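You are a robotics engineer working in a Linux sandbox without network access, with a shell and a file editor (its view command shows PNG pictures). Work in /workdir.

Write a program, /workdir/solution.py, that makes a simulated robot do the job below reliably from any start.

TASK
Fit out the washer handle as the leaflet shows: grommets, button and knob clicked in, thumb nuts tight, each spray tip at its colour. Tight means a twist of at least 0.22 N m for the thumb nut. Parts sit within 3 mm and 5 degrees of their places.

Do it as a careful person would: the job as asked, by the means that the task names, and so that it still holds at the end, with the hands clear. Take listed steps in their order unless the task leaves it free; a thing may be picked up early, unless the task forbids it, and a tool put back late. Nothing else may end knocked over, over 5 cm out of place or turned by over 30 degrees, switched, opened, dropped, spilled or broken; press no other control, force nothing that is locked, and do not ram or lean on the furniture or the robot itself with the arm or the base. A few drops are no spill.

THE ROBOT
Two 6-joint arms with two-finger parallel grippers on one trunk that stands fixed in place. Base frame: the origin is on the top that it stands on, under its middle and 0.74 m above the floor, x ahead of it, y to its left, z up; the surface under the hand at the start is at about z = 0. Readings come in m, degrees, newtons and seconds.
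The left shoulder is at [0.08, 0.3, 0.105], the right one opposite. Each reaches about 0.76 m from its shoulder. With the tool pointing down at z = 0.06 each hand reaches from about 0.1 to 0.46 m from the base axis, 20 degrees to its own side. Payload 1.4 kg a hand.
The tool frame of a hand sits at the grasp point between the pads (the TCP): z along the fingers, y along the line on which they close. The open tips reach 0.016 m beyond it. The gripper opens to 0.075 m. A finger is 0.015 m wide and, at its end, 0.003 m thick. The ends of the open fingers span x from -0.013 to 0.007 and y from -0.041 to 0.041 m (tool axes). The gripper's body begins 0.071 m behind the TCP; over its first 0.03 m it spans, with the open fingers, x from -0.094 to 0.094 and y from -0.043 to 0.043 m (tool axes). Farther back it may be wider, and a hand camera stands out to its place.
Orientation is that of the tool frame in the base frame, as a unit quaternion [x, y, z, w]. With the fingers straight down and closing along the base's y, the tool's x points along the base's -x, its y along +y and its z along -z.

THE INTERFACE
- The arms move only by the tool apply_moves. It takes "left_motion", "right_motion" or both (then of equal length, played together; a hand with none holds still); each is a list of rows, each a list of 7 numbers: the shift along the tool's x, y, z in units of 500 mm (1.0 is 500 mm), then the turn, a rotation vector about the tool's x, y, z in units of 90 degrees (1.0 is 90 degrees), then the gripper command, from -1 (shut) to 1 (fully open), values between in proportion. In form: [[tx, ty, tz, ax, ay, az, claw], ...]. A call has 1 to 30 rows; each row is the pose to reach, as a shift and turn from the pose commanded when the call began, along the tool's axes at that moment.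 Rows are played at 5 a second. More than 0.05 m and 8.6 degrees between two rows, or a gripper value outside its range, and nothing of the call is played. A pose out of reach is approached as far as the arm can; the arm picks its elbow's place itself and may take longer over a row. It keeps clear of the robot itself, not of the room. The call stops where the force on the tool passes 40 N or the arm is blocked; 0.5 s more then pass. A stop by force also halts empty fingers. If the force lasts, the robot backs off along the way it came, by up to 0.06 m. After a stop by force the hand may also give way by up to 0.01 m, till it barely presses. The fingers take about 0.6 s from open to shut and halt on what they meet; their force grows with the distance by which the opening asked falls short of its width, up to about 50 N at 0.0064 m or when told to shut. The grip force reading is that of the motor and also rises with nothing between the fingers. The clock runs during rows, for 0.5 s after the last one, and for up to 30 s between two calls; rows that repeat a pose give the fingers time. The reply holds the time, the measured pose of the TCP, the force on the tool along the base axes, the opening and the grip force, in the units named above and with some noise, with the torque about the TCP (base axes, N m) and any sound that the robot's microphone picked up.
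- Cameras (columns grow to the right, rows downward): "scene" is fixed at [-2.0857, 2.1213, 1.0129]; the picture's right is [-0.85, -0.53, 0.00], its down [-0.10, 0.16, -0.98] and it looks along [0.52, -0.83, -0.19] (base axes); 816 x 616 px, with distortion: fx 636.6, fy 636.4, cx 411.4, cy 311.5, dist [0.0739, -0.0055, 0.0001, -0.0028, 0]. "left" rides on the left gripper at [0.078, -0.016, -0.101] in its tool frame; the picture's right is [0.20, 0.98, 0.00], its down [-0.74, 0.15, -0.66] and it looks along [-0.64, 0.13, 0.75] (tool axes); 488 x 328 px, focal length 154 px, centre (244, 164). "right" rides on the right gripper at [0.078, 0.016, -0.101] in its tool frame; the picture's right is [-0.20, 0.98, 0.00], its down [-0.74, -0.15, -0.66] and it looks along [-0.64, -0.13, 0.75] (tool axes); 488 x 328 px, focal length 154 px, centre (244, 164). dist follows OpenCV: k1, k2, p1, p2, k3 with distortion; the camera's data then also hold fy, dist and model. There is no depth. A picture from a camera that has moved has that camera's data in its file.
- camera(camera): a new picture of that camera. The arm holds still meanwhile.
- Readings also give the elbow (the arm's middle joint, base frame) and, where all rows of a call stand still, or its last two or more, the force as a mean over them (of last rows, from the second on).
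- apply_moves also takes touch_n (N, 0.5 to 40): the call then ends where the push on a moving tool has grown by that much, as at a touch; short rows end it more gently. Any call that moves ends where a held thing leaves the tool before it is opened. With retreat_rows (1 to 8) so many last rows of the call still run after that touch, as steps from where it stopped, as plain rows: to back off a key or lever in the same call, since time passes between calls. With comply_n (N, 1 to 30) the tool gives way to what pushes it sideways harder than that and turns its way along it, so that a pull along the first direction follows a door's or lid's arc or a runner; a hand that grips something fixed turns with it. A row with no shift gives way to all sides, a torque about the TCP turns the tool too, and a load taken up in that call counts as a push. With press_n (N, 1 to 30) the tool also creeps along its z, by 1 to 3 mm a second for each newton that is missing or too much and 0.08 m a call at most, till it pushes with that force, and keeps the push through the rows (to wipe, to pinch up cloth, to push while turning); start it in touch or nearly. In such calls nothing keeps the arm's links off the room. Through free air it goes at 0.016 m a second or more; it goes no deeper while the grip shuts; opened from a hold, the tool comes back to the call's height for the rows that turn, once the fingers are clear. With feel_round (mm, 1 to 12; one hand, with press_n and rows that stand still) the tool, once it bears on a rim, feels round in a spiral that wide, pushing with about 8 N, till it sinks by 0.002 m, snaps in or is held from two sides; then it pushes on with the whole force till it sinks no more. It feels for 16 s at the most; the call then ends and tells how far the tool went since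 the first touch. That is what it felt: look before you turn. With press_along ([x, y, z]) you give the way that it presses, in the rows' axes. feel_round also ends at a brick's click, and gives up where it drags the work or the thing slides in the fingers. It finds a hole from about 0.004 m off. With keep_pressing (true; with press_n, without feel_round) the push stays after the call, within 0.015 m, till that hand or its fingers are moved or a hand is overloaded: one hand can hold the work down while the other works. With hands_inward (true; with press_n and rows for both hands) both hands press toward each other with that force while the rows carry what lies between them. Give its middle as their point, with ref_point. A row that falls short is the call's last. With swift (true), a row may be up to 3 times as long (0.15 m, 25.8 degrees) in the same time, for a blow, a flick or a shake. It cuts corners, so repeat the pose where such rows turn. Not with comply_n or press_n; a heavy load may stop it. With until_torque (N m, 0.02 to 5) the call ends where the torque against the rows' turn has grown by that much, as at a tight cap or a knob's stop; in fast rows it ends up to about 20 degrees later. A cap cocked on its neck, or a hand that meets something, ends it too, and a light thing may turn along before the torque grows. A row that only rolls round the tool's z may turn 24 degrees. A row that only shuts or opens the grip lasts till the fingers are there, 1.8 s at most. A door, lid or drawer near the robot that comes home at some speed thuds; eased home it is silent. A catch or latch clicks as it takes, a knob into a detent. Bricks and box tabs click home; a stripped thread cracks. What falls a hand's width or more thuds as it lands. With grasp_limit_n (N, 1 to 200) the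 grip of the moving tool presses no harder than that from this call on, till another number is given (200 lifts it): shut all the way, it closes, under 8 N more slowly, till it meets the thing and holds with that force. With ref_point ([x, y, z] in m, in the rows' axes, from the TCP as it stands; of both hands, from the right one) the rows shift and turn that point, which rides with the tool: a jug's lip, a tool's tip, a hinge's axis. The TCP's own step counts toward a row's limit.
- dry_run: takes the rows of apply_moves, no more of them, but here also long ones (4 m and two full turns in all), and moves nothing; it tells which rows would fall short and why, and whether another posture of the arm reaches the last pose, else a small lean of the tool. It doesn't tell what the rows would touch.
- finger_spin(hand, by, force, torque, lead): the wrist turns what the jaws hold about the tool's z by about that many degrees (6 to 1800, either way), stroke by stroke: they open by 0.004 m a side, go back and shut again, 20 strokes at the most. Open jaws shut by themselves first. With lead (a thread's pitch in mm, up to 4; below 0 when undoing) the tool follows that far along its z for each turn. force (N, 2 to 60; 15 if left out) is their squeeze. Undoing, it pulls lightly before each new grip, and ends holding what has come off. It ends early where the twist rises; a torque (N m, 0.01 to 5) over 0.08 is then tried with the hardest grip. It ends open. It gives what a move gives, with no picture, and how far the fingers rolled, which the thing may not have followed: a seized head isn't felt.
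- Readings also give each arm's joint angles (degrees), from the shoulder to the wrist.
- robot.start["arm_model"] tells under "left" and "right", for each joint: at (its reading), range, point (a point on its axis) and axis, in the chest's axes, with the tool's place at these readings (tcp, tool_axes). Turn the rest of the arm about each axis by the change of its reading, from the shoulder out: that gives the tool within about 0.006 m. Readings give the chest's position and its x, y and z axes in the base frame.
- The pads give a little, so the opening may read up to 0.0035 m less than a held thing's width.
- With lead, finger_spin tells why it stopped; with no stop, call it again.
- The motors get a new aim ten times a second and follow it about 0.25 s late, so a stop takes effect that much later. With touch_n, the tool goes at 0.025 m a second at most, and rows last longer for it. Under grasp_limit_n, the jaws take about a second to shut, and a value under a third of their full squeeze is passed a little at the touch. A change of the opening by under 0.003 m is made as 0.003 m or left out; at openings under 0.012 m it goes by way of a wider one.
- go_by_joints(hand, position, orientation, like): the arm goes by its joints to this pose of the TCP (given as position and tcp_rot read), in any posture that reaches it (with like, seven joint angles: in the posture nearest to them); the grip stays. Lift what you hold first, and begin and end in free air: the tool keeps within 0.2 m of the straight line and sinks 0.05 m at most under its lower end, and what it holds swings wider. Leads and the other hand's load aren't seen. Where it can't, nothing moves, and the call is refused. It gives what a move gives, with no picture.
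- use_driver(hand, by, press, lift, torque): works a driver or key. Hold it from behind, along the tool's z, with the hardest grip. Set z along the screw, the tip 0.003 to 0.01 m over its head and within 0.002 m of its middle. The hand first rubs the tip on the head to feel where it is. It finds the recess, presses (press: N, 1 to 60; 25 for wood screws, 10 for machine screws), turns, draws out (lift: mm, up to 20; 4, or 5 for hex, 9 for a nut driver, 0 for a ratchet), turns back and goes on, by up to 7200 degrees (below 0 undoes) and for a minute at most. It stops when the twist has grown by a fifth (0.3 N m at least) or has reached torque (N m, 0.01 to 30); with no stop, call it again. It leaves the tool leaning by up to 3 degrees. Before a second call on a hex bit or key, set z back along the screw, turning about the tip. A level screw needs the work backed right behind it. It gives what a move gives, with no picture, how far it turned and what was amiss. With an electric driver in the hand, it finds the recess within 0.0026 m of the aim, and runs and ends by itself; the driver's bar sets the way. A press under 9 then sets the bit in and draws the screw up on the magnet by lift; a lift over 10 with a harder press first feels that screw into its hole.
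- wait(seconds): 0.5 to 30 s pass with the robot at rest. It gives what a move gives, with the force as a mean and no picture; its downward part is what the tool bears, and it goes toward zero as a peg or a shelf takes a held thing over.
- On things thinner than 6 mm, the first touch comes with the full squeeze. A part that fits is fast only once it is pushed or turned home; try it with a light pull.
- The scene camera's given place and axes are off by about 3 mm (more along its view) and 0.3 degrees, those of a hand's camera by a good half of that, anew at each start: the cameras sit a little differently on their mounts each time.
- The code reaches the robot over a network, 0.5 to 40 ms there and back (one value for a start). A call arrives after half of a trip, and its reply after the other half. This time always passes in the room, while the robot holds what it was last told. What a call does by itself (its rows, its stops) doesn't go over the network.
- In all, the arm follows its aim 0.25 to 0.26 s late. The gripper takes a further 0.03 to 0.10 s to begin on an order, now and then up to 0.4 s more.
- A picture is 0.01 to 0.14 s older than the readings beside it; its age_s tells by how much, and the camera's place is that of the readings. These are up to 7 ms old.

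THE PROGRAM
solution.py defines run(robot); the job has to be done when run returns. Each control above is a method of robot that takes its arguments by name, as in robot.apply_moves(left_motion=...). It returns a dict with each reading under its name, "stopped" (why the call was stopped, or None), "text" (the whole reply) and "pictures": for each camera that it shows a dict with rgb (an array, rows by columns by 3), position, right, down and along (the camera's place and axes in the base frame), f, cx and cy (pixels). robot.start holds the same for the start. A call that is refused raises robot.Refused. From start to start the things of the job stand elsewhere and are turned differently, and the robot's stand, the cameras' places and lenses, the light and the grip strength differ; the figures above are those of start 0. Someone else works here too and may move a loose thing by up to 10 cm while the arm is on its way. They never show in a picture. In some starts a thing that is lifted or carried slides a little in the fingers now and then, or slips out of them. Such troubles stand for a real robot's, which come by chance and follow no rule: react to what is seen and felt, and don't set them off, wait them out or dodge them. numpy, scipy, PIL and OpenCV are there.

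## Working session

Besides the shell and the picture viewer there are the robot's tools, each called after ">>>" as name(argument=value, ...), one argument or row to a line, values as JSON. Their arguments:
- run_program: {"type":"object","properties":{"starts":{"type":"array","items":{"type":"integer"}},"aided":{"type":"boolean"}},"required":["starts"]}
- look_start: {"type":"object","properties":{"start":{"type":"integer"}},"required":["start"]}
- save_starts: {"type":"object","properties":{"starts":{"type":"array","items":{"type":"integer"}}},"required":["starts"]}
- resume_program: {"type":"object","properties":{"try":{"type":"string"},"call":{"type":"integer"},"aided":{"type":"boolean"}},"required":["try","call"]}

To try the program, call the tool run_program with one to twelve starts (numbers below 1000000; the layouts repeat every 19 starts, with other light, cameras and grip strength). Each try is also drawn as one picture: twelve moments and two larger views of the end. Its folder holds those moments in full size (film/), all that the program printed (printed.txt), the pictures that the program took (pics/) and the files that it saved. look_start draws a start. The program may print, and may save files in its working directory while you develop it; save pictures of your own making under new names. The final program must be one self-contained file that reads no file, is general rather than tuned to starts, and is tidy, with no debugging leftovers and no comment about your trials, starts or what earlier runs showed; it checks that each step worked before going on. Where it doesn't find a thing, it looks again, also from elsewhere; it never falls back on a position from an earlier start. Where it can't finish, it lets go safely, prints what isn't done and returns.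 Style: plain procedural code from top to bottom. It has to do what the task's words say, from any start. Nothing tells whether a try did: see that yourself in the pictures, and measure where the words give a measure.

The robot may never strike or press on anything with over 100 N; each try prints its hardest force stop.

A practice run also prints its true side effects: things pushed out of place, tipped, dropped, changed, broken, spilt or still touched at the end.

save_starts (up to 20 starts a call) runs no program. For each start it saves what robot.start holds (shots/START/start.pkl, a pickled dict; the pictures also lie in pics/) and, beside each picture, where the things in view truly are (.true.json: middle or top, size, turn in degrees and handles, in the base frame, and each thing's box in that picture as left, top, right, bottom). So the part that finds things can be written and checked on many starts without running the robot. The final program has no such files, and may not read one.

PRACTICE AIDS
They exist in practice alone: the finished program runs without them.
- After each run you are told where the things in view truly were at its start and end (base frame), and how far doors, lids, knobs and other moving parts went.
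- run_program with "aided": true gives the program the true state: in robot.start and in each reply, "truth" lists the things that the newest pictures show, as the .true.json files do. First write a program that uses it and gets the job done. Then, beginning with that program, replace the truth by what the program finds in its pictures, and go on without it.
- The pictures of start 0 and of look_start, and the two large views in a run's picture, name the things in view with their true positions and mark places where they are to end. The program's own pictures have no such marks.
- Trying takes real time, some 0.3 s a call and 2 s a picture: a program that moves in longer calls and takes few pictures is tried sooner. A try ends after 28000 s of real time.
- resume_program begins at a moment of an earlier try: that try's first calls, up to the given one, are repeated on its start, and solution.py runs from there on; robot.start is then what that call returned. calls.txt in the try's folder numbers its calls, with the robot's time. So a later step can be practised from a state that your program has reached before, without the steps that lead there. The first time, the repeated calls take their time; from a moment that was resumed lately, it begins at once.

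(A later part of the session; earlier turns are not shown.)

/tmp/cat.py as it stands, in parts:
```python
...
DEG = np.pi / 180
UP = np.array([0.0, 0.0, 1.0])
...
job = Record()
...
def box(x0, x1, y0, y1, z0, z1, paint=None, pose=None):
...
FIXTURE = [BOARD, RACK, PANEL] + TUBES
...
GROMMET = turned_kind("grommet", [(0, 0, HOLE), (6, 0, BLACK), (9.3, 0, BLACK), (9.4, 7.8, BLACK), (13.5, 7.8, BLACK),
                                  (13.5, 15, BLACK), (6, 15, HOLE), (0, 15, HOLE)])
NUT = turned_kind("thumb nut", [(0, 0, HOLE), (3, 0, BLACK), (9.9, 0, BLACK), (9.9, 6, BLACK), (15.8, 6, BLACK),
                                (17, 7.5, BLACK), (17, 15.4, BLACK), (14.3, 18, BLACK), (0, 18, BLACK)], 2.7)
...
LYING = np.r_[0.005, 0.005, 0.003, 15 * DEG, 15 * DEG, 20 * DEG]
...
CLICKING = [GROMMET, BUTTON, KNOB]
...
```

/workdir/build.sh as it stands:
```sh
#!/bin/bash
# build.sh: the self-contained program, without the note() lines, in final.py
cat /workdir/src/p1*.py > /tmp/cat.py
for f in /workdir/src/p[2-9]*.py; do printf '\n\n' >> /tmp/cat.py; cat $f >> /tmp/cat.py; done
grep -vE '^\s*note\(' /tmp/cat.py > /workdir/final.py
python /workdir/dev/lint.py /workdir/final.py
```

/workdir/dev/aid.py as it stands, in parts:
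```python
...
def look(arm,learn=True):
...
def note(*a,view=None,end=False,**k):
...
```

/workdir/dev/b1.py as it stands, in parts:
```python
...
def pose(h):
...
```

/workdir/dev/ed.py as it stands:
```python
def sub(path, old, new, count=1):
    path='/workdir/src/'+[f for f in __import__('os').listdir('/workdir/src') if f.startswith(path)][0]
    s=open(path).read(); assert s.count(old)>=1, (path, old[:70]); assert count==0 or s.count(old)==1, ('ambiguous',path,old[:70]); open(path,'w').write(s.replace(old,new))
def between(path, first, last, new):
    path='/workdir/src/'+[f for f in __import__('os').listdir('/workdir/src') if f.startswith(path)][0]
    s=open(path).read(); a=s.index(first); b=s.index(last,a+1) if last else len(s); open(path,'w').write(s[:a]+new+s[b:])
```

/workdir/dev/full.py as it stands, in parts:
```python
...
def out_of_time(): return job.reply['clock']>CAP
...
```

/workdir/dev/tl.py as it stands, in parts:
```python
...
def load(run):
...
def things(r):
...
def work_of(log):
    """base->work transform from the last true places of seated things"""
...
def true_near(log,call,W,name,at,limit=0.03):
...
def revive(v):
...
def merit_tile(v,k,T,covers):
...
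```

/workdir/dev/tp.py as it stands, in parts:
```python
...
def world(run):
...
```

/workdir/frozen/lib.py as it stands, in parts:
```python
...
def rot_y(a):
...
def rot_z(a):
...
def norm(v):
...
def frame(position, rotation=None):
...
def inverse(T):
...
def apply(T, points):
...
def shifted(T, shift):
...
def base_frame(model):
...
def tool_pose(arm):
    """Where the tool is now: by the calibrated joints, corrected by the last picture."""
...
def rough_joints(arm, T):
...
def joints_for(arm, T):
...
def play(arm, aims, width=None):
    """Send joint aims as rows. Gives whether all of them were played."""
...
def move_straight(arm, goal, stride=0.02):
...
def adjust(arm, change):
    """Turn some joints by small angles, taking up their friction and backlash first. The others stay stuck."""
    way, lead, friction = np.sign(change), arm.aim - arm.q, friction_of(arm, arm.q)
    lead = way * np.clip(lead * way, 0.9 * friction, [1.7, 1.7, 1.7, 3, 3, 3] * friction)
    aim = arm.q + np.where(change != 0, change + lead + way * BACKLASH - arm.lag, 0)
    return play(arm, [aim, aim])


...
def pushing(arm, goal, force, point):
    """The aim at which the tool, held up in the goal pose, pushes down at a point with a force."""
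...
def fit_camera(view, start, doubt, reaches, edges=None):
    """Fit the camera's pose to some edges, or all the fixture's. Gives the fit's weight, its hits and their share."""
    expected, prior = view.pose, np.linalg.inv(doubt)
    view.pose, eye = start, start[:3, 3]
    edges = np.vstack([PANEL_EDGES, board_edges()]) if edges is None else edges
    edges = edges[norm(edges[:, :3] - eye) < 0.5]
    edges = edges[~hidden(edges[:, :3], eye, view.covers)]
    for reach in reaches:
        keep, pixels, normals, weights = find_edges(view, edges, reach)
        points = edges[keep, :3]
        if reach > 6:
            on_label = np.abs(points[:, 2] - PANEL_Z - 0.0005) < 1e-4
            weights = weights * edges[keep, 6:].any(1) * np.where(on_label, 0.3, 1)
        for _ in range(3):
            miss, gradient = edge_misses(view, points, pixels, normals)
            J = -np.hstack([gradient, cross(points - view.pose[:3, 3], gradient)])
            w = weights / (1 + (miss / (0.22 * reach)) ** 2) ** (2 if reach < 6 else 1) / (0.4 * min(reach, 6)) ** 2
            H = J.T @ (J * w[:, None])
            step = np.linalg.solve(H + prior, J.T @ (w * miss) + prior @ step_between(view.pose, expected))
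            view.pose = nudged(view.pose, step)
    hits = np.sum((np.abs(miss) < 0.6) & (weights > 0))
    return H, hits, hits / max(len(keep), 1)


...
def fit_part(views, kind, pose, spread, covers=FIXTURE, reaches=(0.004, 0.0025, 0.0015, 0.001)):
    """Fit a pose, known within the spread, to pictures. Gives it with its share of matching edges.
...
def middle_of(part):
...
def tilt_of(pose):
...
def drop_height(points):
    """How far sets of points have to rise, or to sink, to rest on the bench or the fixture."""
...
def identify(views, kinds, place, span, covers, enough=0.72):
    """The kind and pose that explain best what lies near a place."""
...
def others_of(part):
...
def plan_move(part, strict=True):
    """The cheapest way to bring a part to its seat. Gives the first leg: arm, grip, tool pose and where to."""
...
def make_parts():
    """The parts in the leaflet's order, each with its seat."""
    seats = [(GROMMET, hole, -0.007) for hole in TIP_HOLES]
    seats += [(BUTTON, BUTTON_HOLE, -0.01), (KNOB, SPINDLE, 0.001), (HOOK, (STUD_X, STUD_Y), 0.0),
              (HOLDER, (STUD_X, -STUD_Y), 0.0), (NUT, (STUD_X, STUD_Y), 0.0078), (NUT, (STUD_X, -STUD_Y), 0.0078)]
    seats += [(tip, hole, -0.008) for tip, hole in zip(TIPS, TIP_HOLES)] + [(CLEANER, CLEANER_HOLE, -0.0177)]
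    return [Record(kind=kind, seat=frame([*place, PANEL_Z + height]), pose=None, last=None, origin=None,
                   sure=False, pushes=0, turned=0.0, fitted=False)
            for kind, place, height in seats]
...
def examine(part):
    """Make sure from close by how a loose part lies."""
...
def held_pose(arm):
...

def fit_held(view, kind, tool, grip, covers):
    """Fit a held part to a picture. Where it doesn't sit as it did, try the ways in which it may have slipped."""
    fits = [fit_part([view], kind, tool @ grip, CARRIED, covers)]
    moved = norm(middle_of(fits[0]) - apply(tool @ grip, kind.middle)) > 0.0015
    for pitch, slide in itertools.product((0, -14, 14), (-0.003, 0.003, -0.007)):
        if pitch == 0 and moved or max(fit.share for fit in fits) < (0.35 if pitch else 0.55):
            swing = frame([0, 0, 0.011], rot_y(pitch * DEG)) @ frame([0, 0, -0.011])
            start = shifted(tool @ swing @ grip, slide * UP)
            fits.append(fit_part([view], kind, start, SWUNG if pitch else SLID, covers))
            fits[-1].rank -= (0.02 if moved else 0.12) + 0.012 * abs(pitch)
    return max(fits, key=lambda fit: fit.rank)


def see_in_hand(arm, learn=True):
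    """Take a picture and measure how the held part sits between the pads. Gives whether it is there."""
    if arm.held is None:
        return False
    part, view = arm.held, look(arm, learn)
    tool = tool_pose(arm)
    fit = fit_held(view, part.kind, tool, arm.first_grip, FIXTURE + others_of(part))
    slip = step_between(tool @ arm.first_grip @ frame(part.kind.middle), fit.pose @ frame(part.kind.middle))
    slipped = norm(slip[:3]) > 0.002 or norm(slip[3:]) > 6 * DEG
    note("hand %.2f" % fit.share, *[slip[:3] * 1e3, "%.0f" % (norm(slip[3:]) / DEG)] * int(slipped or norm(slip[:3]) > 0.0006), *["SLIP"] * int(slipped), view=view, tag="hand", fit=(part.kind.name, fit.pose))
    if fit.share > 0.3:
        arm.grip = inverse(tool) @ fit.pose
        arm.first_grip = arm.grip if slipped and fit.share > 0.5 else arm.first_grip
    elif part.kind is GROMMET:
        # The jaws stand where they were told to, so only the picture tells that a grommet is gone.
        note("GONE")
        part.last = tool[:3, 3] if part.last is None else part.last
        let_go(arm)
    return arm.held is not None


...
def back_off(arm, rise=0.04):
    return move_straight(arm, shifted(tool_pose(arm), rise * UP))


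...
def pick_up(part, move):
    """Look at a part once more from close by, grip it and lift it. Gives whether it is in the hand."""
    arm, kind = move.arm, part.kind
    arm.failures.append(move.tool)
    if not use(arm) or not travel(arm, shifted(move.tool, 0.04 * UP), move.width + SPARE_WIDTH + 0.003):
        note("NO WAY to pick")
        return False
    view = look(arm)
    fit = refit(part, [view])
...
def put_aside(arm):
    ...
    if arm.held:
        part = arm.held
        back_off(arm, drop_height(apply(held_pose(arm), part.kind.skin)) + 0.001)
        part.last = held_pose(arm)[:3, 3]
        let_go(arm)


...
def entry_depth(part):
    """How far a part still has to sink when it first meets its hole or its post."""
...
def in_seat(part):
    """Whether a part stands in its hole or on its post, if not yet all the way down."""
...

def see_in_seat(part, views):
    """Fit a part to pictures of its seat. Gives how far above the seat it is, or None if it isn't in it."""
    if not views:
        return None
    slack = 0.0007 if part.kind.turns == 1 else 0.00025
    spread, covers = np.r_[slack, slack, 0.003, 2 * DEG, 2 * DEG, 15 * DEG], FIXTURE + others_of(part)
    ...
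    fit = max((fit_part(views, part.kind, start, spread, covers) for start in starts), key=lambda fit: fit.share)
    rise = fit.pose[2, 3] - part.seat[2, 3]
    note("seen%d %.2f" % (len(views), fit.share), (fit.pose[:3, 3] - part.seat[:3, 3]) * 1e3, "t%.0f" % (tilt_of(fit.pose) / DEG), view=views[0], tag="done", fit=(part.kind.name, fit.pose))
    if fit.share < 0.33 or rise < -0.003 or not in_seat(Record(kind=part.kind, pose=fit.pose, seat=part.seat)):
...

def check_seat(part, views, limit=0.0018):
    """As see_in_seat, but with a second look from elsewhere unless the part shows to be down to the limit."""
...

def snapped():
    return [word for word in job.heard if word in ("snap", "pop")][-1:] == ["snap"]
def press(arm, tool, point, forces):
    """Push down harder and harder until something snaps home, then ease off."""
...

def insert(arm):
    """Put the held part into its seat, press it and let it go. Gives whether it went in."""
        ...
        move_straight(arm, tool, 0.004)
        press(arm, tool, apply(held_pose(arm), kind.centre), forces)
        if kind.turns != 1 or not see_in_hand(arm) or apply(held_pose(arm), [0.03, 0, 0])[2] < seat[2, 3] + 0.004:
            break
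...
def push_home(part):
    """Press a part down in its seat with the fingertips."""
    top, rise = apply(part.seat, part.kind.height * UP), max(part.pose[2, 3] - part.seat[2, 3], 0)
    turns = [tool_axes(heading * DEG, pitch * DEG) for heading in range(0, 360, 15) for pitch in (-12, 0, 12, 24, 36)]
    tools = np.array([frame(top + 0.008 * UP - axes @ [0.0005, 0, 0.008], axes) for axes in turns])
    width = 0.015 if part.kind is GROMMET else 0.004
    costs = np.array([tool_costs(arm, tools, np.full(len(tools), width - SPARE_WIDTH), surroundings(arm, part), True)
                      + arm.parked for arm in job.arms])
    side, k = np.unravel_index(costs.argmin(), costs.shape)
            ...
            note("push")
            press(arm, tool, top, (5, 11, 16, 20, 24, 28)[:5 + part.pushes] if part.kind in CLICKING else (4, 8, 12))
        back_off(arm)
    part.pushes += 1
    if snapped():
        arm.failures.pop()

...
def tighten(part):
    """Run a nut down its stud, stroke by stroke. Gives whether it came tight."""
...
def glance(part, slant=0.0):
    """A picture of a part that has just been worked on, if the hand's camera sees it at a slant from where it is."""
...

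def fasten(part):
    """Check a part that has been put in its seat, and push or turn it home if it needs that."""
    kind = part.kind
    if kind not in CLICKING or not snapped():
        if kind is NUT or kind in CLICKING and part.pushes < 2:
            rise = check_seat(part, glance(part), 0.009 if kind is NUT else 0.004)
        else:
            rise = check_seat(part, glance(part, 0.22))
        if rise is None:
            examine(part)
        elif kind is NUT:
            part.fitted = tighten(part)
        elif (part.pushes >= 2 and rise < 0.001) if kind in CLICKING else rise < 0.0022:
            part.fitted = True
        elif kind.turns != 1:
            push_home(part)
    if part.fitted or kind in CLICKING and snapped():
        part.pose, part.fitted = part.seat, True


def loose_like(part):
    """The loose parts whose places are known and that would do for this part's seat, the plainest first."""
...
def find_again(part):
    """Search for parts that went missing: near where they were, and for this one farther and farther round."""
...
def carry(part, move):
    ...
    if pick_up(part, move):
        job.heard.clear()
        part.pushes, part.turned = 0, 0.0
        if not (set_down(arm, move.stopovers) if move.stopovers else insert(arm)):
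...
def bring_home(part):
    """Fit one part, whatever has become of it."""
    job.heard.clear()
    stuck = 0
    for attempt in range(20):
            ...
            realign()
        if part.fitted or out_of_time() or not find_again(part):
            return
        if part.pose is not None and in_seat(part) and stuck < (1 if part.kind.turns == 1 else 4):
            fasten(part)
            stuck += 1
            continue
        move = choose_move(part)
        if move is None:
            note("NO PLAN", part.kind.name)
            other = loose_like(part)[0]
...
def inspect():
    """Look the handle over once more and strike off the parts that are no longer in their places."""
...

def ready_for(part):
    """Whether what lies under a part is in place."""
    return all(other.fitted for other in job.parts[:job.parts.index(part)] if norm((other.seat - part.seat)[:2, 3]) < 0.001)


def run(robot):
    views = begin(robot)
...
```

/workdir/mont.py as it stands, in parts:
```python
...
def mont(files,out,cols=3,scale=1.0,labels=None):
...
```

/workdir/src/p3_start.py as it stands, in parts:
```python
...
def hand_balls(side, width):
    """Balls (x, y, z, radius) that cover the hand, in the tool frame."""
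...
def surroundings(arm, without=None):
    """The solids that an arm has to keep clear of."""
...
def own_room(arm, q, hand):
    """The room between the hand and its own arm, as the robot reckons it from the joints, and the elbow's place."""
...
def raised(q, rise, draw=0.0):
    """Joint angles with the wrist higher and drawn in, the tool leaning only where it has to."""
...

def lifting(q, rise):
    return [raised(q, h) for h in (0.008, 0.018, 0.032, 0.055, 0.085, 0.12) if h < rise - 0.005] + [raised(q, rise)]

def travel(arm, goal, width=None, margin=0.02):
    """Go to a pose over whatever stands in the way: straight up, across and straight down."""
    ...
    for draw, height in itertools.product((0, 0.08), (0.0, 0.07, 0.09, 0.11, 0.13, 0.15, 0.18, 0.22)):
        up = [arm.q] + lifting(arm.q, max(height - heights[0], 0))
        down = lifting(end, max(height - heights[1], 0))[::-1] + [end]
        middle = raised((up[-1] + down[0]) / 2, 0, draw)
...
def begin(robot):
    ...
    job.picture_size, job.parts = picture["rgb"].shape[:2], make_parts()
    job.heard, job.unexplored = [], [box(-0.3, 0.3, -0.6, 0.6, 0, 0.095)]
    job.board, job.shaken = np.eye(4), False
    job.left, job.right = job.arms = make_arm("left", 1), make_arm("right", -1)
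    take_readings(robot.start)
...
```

```bash
cd /workdir/dev; python te.py tip 022_start24 022_start26 022_start35 | cut -c1-260; python show.py 022_start24:158-162 022_start26:192-198 022_start35:161-168; python - <<'E'
exec(open('tl.py').read())
for run in ('022_start24','022_start26','022_start35','022_start20'):
    log,V=load(run); T={}
    for n,k,r in log[::-1][:120]:
        for t in things(r):
            if t['name'] in('grommet','spray tip'): T.setdefault((t['name'][0],round(t['centre'][1]/0.025)),(t['centre'],t['tilt']))
    print(run,[(k[0],v[0][1],v[0][2],v[1]) for k,v in sorted(T.items())])
E
```

```text
24 v142 red l L32 p(0.8 1.1 0.2) g(0.3 -0.0 0.2) h(0.1 -0.1 0.2) h(0.7 -0.6 -0.0 t2/3)
24 v147 yel r L32 p(-0.4 -0.0 0.5) g(-0.3 -0.7 0.5) h(1.0 -2.8 1.8) h(-0.1 1.2 0.2 t3/3) h(-0.6 -0.2 0.5) h(-0.9 0.0 0.8) h(-1.1 0.3 0.9 t2/3) h(-0.4 -0.1 0.5)
24 v156 gre l L23 p(1.1 1.1 -0.1) g(0.4 0.3 -0.2) h(0.2 -1.4 -0.3) h(0.5 -1.0 -0.7) h(-2.1 0.0 -7.2 t17/1)
24 v162 whi r L16 p(-0.1 -0.7 0.2) g(-0.2 -0.7 0.2) h(0.2 -0.5 -0.3) h(0.3 -0.8 -0.2) h(-0.2 -0.6 0.1)
24 v168 blu r L8 p(0.4 -0.4 0.0) g(0.5 0.2 0.0) h(0.2 -0.3 -0.4) h(0.1 -0.8 -0.1)
24 v173 tip r L11 p(0.7 0.0 -0.1) g(0.8 0.2 -0.1) h(0.4 -2.0 1.1) h(0.8 -0.9 -0.4)
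26 v168 red l L31 p(0.3 0.8 0.1) g(0.9 1.4 0.2) h(0.2 -0.5 0.3) h(0.0 -0.0 -0.1)
26 v173 yel r L33 p(0.4 1.1 0.1) g(1.1 1.0 0.2) h(-0.2 -0.0 0.7) h(-1.3 2.2 -0.1) h(0.3 0.4 0.5) h(-0.4 0.6 0.2 t2/3) h(-0.9 1.8 -0.4 t4/5) h(-0.1 0.7 0.4) h(-0.2 1.0 0.6 t5/6) h(0.6 0.7 0.5 t5/6) h(-0.2 0.6 1.2 t4/4) h(-1.4 0.2 -0.6) h(-1.2 0.4 0.1) h(-2.1 0.
26 v190 yel r L32 p(-0.1 -0.4 0.3) g(0.2 0.0 0.3) h(-1.0 0.4 -0.1) h(0.0 0.1 -0.6) h(0.5 0.6 -0.5) h(0.8 0.4 0.6) h(-3.4 -0.8 -1.5 t16/2)
26 v198 gre r L16 p(0.2 -0.1 -0.7)
26 v201 gre r L17 p(1.2 -1.1 -0.1) g(1.2 -0.3 -0.1) h(-0.6 0.8 -0.4) h(-0.7 0.1 -0.5) h(3.4 1.1 -0.6)
26 v207 whi r L16 p(0.0 -0.0 0.1) g(0.2 0.1 0.2) h(-1.0 -0.2 -0.2) h(-0.1 -0.2 0.2) h(-0.5 0.2 0.7)
26 v213 blu r L8 p(0.6 -0.4 -0.0) g(0.5 -0.5 -0.0) h(-0.8 0.0 -0.8) h(-0.0 -0.6 0.7)
26 v218 tip r L8 p(0.5 0.2 0.0) g(0.8 0.6 -0.0) h(0.2 -1.4 -0.1) h(-0.6 -0.5 -0.0 t2/3)
35 v161 red r L40 p(0.9 0.4 0.1) g(-0.0 0.3 0.1) h(0.1 -2.7 2.1) h(-1.6 0.2 -1.1 t15/2)
35 v168 yel r L32 p(-1.0 1.1 0.6) g(-1.2 1.0 0.6) h(0.9 -2.1 0.9) h(-0.3 1.0 0.6)
35 v189 gre r L21 p(-1.0 0.4 -0.1 t179/180)
35 v192 gre r L28 p(-2.2 -0.2 -0.2 t179/180)
35 v193 whi r L16 p(0.4 1.0 0.4) g(0.3 0.4 0.4) h(-0.6 0.4 -0.1) h(-0.5 0.1 -0.2) h(-0.6 0.1 0.7)
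35 v199 blu r L8 p(0.0 0.9 -0.0) g(-0.3 1.3 -0.0) h(-2.4 0.0 1.1) h(-1.5 0.2 0.9)
35 v204 tip r L7 p(1.4 0.5 -0.6) g(1.9 0.8 -0.6) h(2.7 -0.9 0.0) h(2.3 -1.0 -2.8) h(0.9 0.0 -1.1) h(1.1 0.3 -1.1) h(1.4 -0.4 -2.6) h(0.0 0.3 -1.1) h(1.2 0.9 -0.4) h(2.9 -0.3 -2.8)
35 v227 gre r L28 p(-0.9 -0.1 -0.2 t179/180)
022_start24 [('g', -0.009, 0.047, 0), ('g', 0.041, 0.047, 0), ('g', 0.091, 0.048, 0), ('g', 0.141, 0.047, 0), ('g', 0.191, 0.047, 0), ('s', -0.251, 0.069, 1), ('s', -0.213, 0.065, 1), ('s', -0.212, 0.065, 1), ('s', -0.009, 0.055, 0), ('s', 0.041, 0.055, 0), ('s', 0.09, 0.056, 0), ('s', 0.14, 0.055, 0), ('s', 0.191, 0.055, 0)]
022_start26 [('g', -0.008, 0.047, 0), ('g', 0.042, 0.047, 0), ('g', 0.092, 0.047, 0), ('g', 0.142, 0.048, 0), ('g', 0.192, 0.047, 0), ('s', -0.295, 0.064, 0), ('s', -0.251, 0.068, 0), ('s', -0.008, 0.055, 0), ('s', 0.042, 0.055, 0), ('s', 0.092, 0.055, 0), ('s', 0.142, 0.056, 0), ('s', 0.192, 0.055, 0)]
022_start35 [('g', -0.009, 0.047, 0), ('g', 0.041, 0.047, 0), ('g', 0.091, 0.047, 0), ('g', 0.141, 0.047, 0), ('g', 0.192, 0.048, 0), ('s', -0.25, 0.017, 180), ('s', -0.009, 0.055, 0), ('s', 0.041, 0.055, 0), ('s', 0.141, 0.055, 0), ('s', 0.191, 0.056, 0)]
022_start20 [('g', -0.008, 0.047, 0), ('g', 0.042, 0.047, 0), ('g', 0.092, 0.047, 0), ('g', 0.142, 0.047, 0), ('g', 0.192, 0.047, 0), ('s', -0.249, 0.069, 0), ('s', -0.208, 0.059, 90), ('s', -0.16, 0.121, 55), ('s', -0.017, 0.101, 87), ('s', -0.008, 0.055, 0), ('s', 0.042, 0.055, 0), ('s', 0.081, 0.046, 90), ('s', 0.092, 0.055, 0), ('s', 0.142, 0.055, 0), ('s', 0.192, 0.055, 0)]
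```

View /tmp/m.png

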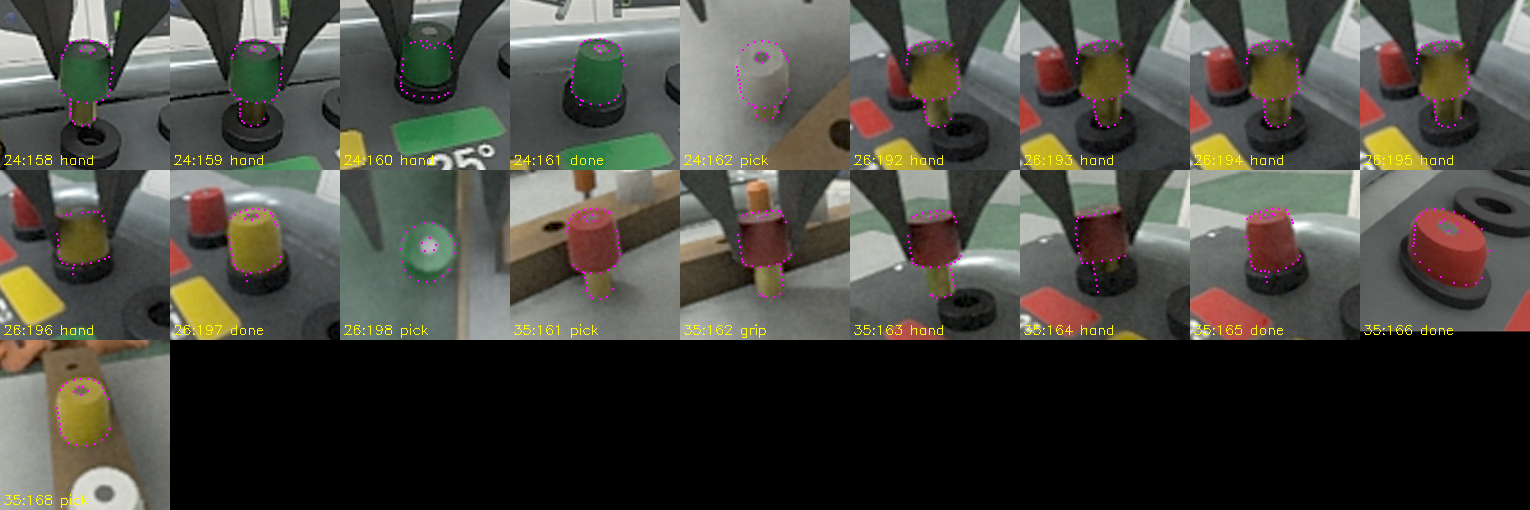

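```bash
cd /workdir/dev; cat > ti.py <<'E'
exec(open('tl.py').read())
log,V=load('022_start36'); W=work_of(log); job.parts=make_parts(); part=job.parts[0]; ims=[];L=[]
for k in (32,34,36,38):
    v=revive(V[k]); p,tl=true_near(log,v.call,W,'grommet',part.seat[:3,3]); t0=time.time()
    f=identify([v],[GROMMET],apply(part.seat,GROMMET.middle),0.012,FIXTURE,0.8)
    print(k,p,tl,'identify %.2f'%f.share,middle_of(f),'t%.0f'%(tilt_of(f.pose)/DEG),round(time.time()-t0,1)); t0=time.time()
    fits=[fit_part([v],GROMMET,frame([*part.seat[:2,3],PANEL_Z+0.004],rot_z(a*DEG)@rot_y(t*DEG))@frame(-GROMMET.middle),LYING*[0.5,0.5,1,1,1,1]) for t in (28,) for a in range(0,360,60)]
    g=max(fits,key=lambda f:f.share); print('   tilted %.2f'%g.share,middle_of(g),'t%.0f'%(tilt_of(g.pose)/DEG),round(time.time()-t0,1))
    for x in (f,g): ims.append(merit_tile(v,GROMMET,x.pose,FIXTURE)); L.append(str(k))
mont(ims,'/tmp/m.png',8,labels=L)
E
python ti.py
```

```text
32 [0.058  0.0998 0.052 ] 37 identify 0.49 [0.0463 0.1005 0.0598] t39 0.2
   tilted 0.79 [0.0599 0.1001 0.0494] t36 0.0
34 [0.057  0.0988 0.053 ] 69 identify 0.49 [0.0514 0.1033 0.0594] t100 0.2
   tilted 0.52 [0.0599 0.0997 0.0495] t40 0.0
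36 [0.057  0.0988 0.051 ] 39 identify 0.76 [0.0543 0.1014 0.0543] t40 0.2
   tilted 0.71 [0.0578 0.0992 0.0487] t38 0.0
38 [0.059  0.0988 0.05  ] 30 identify 0.77 [0.0577 0.0998 0.0495] t31 0.2
   tilted 0.74 [0.0584 0.1002 0.0481] t30 0.0
```

View /tmp/m.png

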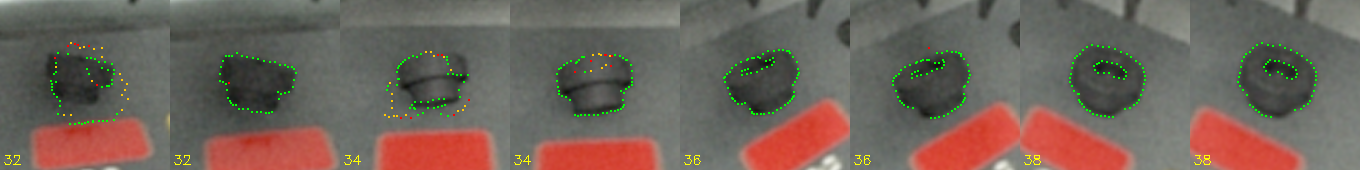

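```bash
cd /workdir/dev
cat > _e.py <<'E'
from ed import *
# --- own arm: hover and lifting
between('p3','def lifting(q, rise):','def travel(','''def lifting(arm, q, rise):
    """Joint angles that lift the hand: straight up, or slanting outward where the arm itself is in the way."""
    heights = [h for h in (0.008, 0.018, 0.032, 0.055, 0.085, 0.12) if h < rise - 0.005] + [rise]
    paths = [[raised(q, h, -slant * h) for h in heights] for slant in (0, 0.4, 0.8, 1.4)]
    return max(paths, key=lambda path: min(own_room(arm, np.array(path), hand_balls(arm.side, 0.04))[0].min(), 0.005))


def above(arm, tool, rise):
    """The pose over a tool pose, or the one back along the fingers where the arm itself is in the way."""
    poses = np.array([shifted(tool, rise * UP), shifted(tool, rise * tool[:3, 2] / min(tool[2, 2], -0.7))])
    gaps = own_room(arm, np.nan_to_num(rough_joints(arm, poses)), hand_balls(arm.side, 0.04))[0]
    return poses[np.argmax(np.minimum(gaps, 0.005))]


''')
sub('p3','lifting(arm.q, max','lifting(arm, arm.q, max')
sub('p3','lifting(end, max','lifting(arm, end, max')
sub('p7','return move_straight(arm, shifted(tool_pose(arm), rise * UP))','return move_straight(arm, above(arm, tool_pose(arm), rise))')
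sub('p7','travel(arm, shifted(move.tool, 0.04 * UP), move.width','travel(arm, above(arm, move.tool, 0.04), move.width')
sub('p7','''        back_off(arm, drop_height(apply(held_pose(arm), part.kind.skin)) + 0.001)
''','''        move_straight(arm, shifted(tool_pose(arm), (drop_height(apply(held_pose(arm), part.kind.skin)) + 0.001) * UP))
''')
# --- no swings in contact
sub('p7','def fit_held(view, kind, tool, grip, covers):','def fit_held(view, kind, tool, grip, covers, swings):')
sub('p7','itertools.product((0, -14, 14), (-0.003','itertools.product(swings, (-0.003')
sub('p7','''def see_in_hand(arm, learn=True):
    """Take a picture and measure how the held part sits between the pads. Gives whether it is there."""''','''def see_in_hand(arm, free=True):
    """Take a picture and measure how the held part sits between the pads. Gives whether it is there.

    Unless the part hangs free, the arm is bent and too little of the part shows to tell that it has swung.
    """''')
sub('p7','part, view = arm.held, look(arm, learn)','part, view = arm.held, look(arm, free)')
sub('p7','arm.first_grip, FIXTURE + others_of(part))','arm.first_grip, FIXTURE + others_of(part), (0, -14, 14) if free else (0,))')
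sub('p7','if kind.turns != 1 or not see_in_hand(arm) or','if kind.turns != 1 or not see_in_hand(arm, False) or')
# --- listening
sub('p1','''    job.heard += re.findall(r"\\w+", " ".join(re.findall(r"heard: (.*)", reply["text"])))
    return reply
''','''    for sound in re.findall(r"snap|pop", " ".join(re.findall(r"heard: (.*)", reply["text"]))):
        hear(sound)
    return reply


def hear(sound):
    """A snap tells that the part under the working hand has clicked in, a pop that it has come loose."""
    tips = np.array([apply(tool_pose(arm), [0, 0, 0.012]) for arm in job.arms])
    part = min((part for part in job.parts if part.kind in CLICKING), key=lambda part: norm(tips - part.seat[:3, 3]).min())
    part.clicked = sound == "snap"
    part.fitted &= part.clicked
    note(sound + str(job.parts.index(part)))
''')
sub('p3','''    job.heard, job.unexplored = [], [box(-0.3, 0.3, -0.6, 0.6, 0, 0.095)]
    job.board, job.shaken = np.eye(4), False
''','''    job.unexplored, job.board, job.shaken = [box(-0.3, 0.3, -0.6, 0.6, 0, 0.095)], np.eye(4), False
''')
sub('p6','sure=False, pushes=0, turned=0.0, fitted=False)','sure=False, pushes=0, turned=0.0, clicked=False, fitted=False, failures=0)')
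between('p7','def snapped():','def insert(','''def press(arm, part, tool, point, forces):
    """Push down harder and harder, or until the part snaps home, then ease off."""
    for force in forces:
        if part.clicked or not play(arm, [pushing(arm, tool, force, point)] * 2):
            break
        note("%d:%.1f" % (force, (tool_pose(arm)[2, 3] - tool[2, 3]) * 1e3))
        if force == forces[0]:
            tool = shifted(tool, np.clip(tool_pose(arm)[2, 3] - tool[2, 3], -0.003, 0.008) * UP)
    play(arm, [joints_for(arm, tool)] * 2)


''')
sub('p7','press(arm, tool, apply(held_pose(arm), kind.centre), forces)','press(arm, part, tool, apply(held_pose(arm), kind.centre), forces)')
sub('p7','''    """Press a part down in its seat with the fingertips."""
    top, rise = apply(part.seat, part.kind.height * UP), max(part.pose[2, 3] - part.seat[2, 3], 0)
''','''    """Press a part down in its seat with the fingertips, by way of the part that stands in it if there is one."""
    upper = [other for other in stack_of(part) if other.pose is not None and in_seat(other)][-1]
    top, rise = apply(upper.seat, upper.kind.height * UP), max(part.pose[2, 3] - part.seat[2, 3], 0)
''')
sub('p7','width = 0.015 if part.kind is GROMMET else 0.004','width = 0.015 if upper.kind is GROMMET else 0.004')
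sub('p7','surroundings(arm, part), True)\n                      + arm.parked','surroundings(arm, upper), True)\n                      + arm.parked')
sub('p7','press(arm, tool, top, (5,','press(arm, part, tool, top, (5,')
sub('p7','''    if snapped():
        arm.failures.pop()''','''    if part.clicked:
        arm.failures.pop()''')
sub('p7','''def see_in_seat(part, views):''','''def stack_of(part):
    """The parts that share a part's place on the panel, from the bottom up."""
    return [other for other in job.parts if norm((other.seat - part.seat)[:2, 3]) < 0.001]


def cocked_fit(part, views, covers):
    """The best fit of a part that has caught askew in the mouth of its hole."""
    middle = apply(part.seat, part.kind.middle + entry_depth(part) / 2 * UP)
    starts = [frame(middle, rot_z(way * DEG) @ rot_y(tilt * DEG)) @ frame(-part.kind.middle)
              for tilt in (25, 60) for way in range(0, 360, 60)]
    return max((fit_part(views, part.kind, start, LYING * [0.5, 0.5, 1, 1, 1, 1], covers) for start in starts),
               key=lambda fit: fit.share)


def see_in_seat(part, views):''')
sub('p7','''    rise = fit.pose[2, 3] - part.seat[2, 3]
    note("seen''','''    if part.kind in CLICKING and not part.clicked and fit.share < 0.68:
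        cocked = cocked_fit(part, views, covers)
        if cocked.share > max(fit.share + 0.1, 0.5) and tilt_of(cocked.pose) > 12 * DEG:
            fit, part.pose = cocked, cocked.pose
    rise = fit.pose[2, 3] - part.seat[2, 3]
    note("seen''')
sub('p7','''    if not views:
        return None
    slack''','''    if not views:
        return None
    slack''')
# --- run
between('p8','def fasten(part):','def loose_like','''def fasten(part):
    """Check a part that has been put in its seat, and push or turn it home if it needs that."""
    kind = part.kind
    if not part.clicked:
        if kind is NUT or kind in CLICKING and part.pushes == 0:
            rise = check_seat(part, glance(part), 0.009 if kind is NUT else 0.004)
        else:
            rise = check_seat(part, [] if kind in CLICKING else glance(part, 0.22))
        if rise is None:
            examine(part)
        elif kind is NUT:
            part.fitted = tighten(part)
        elif (part.pushes >= 3 and rise < 0.0006) if kind in CLICKING else rise < 0.0022:
            part.fitted = True
        elif kind.turns != 1:
            push_home(part)
    if part.fitted or part.clicked:
        part.pose, part.fitted = part.seat, True


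''')
sub('p8','''        job.heard.clear()
        part.pushes, part.turned = 0, 0.0''','''        part.pushes, part.turned, part.clicked = 0, 0.0, False''')
sub('p8','''    job.heard.clear()
    stuck = 0''','''    stuck = 0''')
between('p8','def ready_for(part):','def run(robot)','''def ready_for(part):
    """Whether what lies under a part is in place."""
    return stack_of(part)[0] is part or stack_of(part)[0].fitted


''')
sub('p8','''        if part.fitted or out_of_time() or not find_again(part):
            return
        if part.pose is not None and in_seat(part) and stuck < (1 if part.kind.turns == 1 else 4):
            fasten(part)
            stuck += 1
            continue
''','''        if part.fitted or out_of_time() or not find_again(part):
            return
        if part.pose is not None and in_seat(part) and stuck < (1 if part.kind.turns == 1 else 4):
            fasten(part)
            stuck += 1
            continue
        if not ready_for(part):
            return
''')
sub('p8','''    for _ in range(3):
        for part in job.parts:
            if not part.fitted and ready_for(part):
                bring_home(part)
                note("==", part.kind.name, part.fitted, round(job.reply["clock"]), end=True)
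        inspect()
''','''    for patience in (1, 2, 3):
        while due := [part for part in job.parts if not part.fitted and part.failures < patience and ready_for(part)]:
            bring_home(due[0])
            due[0].failures += not due[0].fitted and ready_for(due[0])
            note("==", due[0].kind.name, due[0].fitted, round(job.reply["clock"]), end=True)
        inspect()
''')
E
python _e.py; cd ..; grep -n "heard\|snapped" src/*.py dev/full.py dev/aid.py; ./build.sh
```

```text
src/p1_core.py:271:    for sound in re.findall(r"snap|pop", " ".join(re.findall(r"heard: (.*)", reply["text"]))):
unused globals []
attributes never read set()
2414 lines; longer than 130: []
```

```bash
cd /workdir/dev; cat > _e.py <<'E'
from ed import *
sub('p1','''    part.clicked = sound == "snap"
''','''    part.clicked, part.pushes = sound == "snap", 0
''')
E
python _e.py; cat trace.py; python - <<'E'
import pickle,numpy as np
for run in ('022_start26','022_start36'):
    log=pickle.load(open(f'/workdir/runs/{run}/log.pkl','rb'))
    for i,(n,k,r) in enumerate(log):
        if r.get('stopped') and 'force' in str(r['stopped'])+r['text']:
            for j in range(i-7,i+3):
                n,k,r=log[j]
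                if n=='apply_moves': print(run,j,len(k['left_motion']),(np.array(k['left_motion'][-1][:3])*500).round(1),r['left_position'],r['left_ft_force'],r['left_joint angles'],r['stopped'])
                else: print(j,n)
E
```

```text
from harness import *; library(globals())
def load_log(run):
    p=f'/workdir/runs/{run}/'
    if not os.path.exists(p+'light.pkl'):
        L=pickle.load(open(p+'log.pkl','rb'))
        pickle.dump([(n,k,{a:b for a,b in r.items() if a not in('pictures','truth')}) for n,k,r in L],open(p+'light.pkl','wb'))
    return pickle.load(open(p+'light.pkl','rb'))
def trace(run):
    L=load_log(run); job.heard=[]; job.left,job.right=job.arms=make_arm('left',1),make_arm('right',-1); out=[]
    for i,(n,k,r) in enumerate(L):
        if 'left_position' not in r: continue
        before={a.name:a.q for a in job.arms}; take_readings(r)
        for a in job.arms:
            if n=='go_by_joints' and k['hand']==a.name: a.T=frame(k['position'],Rotation.from_quat(k['orientation']).as_matrix())
            elif a.name+'_motion' in k:
                row=np.array(k[a.name+'_motion'][-1]); old=solve_joints(a.side,a.T); a.T=a.T@frame(row[:3]*0.5,turn(row[3:6]*np.pi/2))
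                out.append(Record(i=i,name=a.name,side=a.side,aim=solve_joints(a.side,a.T),old=old,q=a.q,q0=before[a.name],rows=len(k[a.name+'_motion']),force=a.force,width=a.width,stopped=r['stopped'],text=r['text']))
    return out
if __name__=='__main__':
    np.set_printoptions(precision=2,suppress=True,linewidth=220,floatmode='fixed')
    O=trace(sys.argv[1])
    for a,b in zip(sys.argv[2::2],sys.argv[3::2]):
        for o in O:
            if int(a)<=o.i<=int(b): print(o.i,o.name[0],o.rows,'q',(o.q/DEG).round(0).astype(int),'lead',(o.aim-o.q)/DEG,'dq',(o.q-o.q0)/DEG,'F',o.force.round().astype(int),'STOP' if o.stopped else '')
022_start26 448 3 [  1.6   0.1 -42.6] [0.1431, 0.0552, 0.066] [-0.6, -0.3, -1.8] [70.9, 10.0, 0.0, 107.6, 64.4, 88.7, -3.2] None
022_start26 449 14 [ 70.2 161.   -5.3] [0.2793, 0.1652, 0.0813] [0.1, 0.3, 1.8] [33.8, 8.9, 0.0, 105.4, 67.9, 89.4, -15.2] None
450 camera
022_start26 451 2 [-5.1 -5.1 -4.5] [0.2787, 0.1621, 0.0809] [0.1, -0.3, 0.0] [33.6, 8.9, 0.0, 105.4, 67.7, 88.3, -15.2] None
022_start26 452 2 [ 5.  -2.5 -1.6] [0.2775, 0.1612, 0.0809] [0.8, -0.2, 0.0] [33.6, 8.9, 0.0, 105.4, 67.8, 87.7, -15.2] None
022_start26 453 2 [-1.3  5.4  0.1] [0.2781, 0.1618, 0.0808] [0.3, -0.9, 0.2] [33.7, 8.9, 0.0, 105.4, 67.7, 88.1, -15.2] None
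022_start26 454 2 [-1.3 -4.1  0.4] [0.2777, 0.1615, 0.0808] [-1.5, -0.2, -1.1] [33.7, 8.9, 0.0, 105.3, 67.8, 87.9, -15.2] None
022_start26 455 2 [ 3.4  2.3 22.2] [0.2761, 0.1616, 0.0653] [0.6, 0.5, 2.1] [33.9, 13.0, 0.0, 105.0, 67.9, 87.9, -15.1] stopped in row 2 (left hand): the force on the tool passed its limit at 40 N (the readings are from after the stop); the commanded pose is now the measured one
456 camera
457 go_by_joints
388 camera
022_start36 389 2 [-3.3  3.6  7.8] [0.2766, 0.1588, 0.0675] [2.2, -2.1, 12.6] [30.0, 11.9, 0.0, 105.6, 66.8, 87.8, 10.3] None
390 camera
022_start36 391 2 [  1.7  -4.  -33.5] [0.2768, 0.1574, 0.0779] [2.1, -0.3, 0.1] [30.2, 9.0, 0.0, 106.0, 66.5, 87.7, 10.3] None
392 camera
022_start36 393 2 [4.4 1.9 2.6] [0.2749, 0.1583, 0.0786] [0.5, 0.0, -0.3] [30.3, 9.0, 0.0, 106.0, 67.0, 88.0, 10.3] None
022_start36 394 2 [-5.6 -0.8  0.5] [0.2755, 0.1581, 0.0784] [-0.4, 0.4, -0.5] [30.3, 9.0, 0.0, 106.0, 66.9, 88.1, 10.3] None
022_start36 395 2 [ 6.3 -0.1 22.7] [0.2738, 0.1592, 0.0683] [0.4, -0.3, 0.9] [30.3, 11.9, 0.0, 105.6, 67.5, 88.0, 10.3] stopped in row 2 (left hand): the force on the tool passed its limit at 40 N (the readings are from after the stop); the commanded pose is now the measured one
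396 camera
397 go_by_joints
```

```bash
cd /workdir/dev; cat > _e.py <<'E'
from ed import *
sub('p1','''    return play(arm, [aim, aim])
''','''    return play(arm, [*np.linspace(arm.aim, aim, 2 + int(abs(change[1]) / DEG))[1:], aim])
''')
E
python _e.py; python tp.py 16 17 1; cat > r10.py <<'E'
exec(open('tp.py').read().split("if __name__")[0])
for run,name in (('013_start17',None),('013_start16',None)):
    world(run); arm=job.right; base=base_frame(arm.model)
    part=min((p for p in job.parts if p.pose is not None),key=lambda p:norm(middle_of(p)-apply(base,[0.06,-0.3,0])))
    for dx in (0,-0.006,-0.012):
        keep=part.pose; part.pose=shifted(keep,[dx,0,0]); m=plan_move(part); part.pose=keep
        if m is None: print('none'); continue
        h=above(arm,m.tool,0.04); q=joints_for(arm,h); hand=hand_balls(-1,0.035)
        print(part.kind.name,apply(inverse(base),middle_of(part)).round(3),m.arm.name,'%.1f'%m.cost,len(m.stopovers),(joints_for(arm,m.tool)/DEG).round(),(h-m.tool)[:3,3],own_room(arm,rough_joints(arm,np.array([m.tool,h])),hand)[0],own_room(arm,np.array(lifting(arm,q,0.08)),hand)[0])
E
python r10.py
```

```text
013_start1 [-0.32 -0.09] 9 8 s ['ERR soap knob e[ 91. 401.  21.] tilt 0/0', 'hose  t16 l 2.8', 'red s t0 r 5.5']
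013_start16 [-0.32 -0.09] 15 12 s ['red s t0 r 7.0', 'green t180 r 22.0 ->0 t89']
013_start17 [-0.32 -0.09] 19 13 s ['red s t89 r 8.7']
green spray tip [ 0.14  -0.296  0.017] right 2.9 0 [-23. -16.  54. -23.   6. -21.] [ 0.0081 -0.0082  0.04  ] [0.0046 0.0086] [0.01   0.0125 0.0158 0.0316 0.0553]
green spray tip [ 0.14  -0.296  0.017] right 3.8 0 [-26.  -8.  52. -22.   8. -17.] [ 0.0126 -0.0127  0.04  ] [0.0046 0.0132] [0.0117 0.0127 0.0143 0.0379 0.0511]
green spray tip [ 0.14  -0.296  0.017] right 6.0 0 [-40.  -2.  53. -21.  11. -18.] [ 0.0125 -0.0218  0.04  ] [0.0015 0.0091] [0.0066 0.0067 0.0134 0.0385 0.0508]
green spray tip [ 0.126 -0.249  0.017] right 22.7 11 [ 13. -19.  58. -29.   5. -25.] [ 0.0084 -0.0018  0.04  ] [0.004  0.0058] [0.0078 0.0117 0.0177 0.025  0.0449]
green spray tip [ 0.126 -0.249  0.017] right 23.1 11 [ 10. -13.  53. -22.   8. -22.] [ 0.0143 -0.0031  0.04  ] [0.0036 0.0107] [0.0107 0.0126 0.0156 0.0396 0.0592]
green spray tip [ 0.126 -0.249  0.017] right 24.7 11 [ 10. -12.  56. -26.   8. -22.] [ 0.0143 -0.0031  0.04  ] [0.0034 0.0071] [0.0072 0.0105 0.0131 0.0209 0.0517]
```

```bash
cd /workdir; ./build.sh; ./exp.sh dev/full.py 2600
```

```text
unused globals []
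attributes never read set()
2414 lines; longer than 130: []
```

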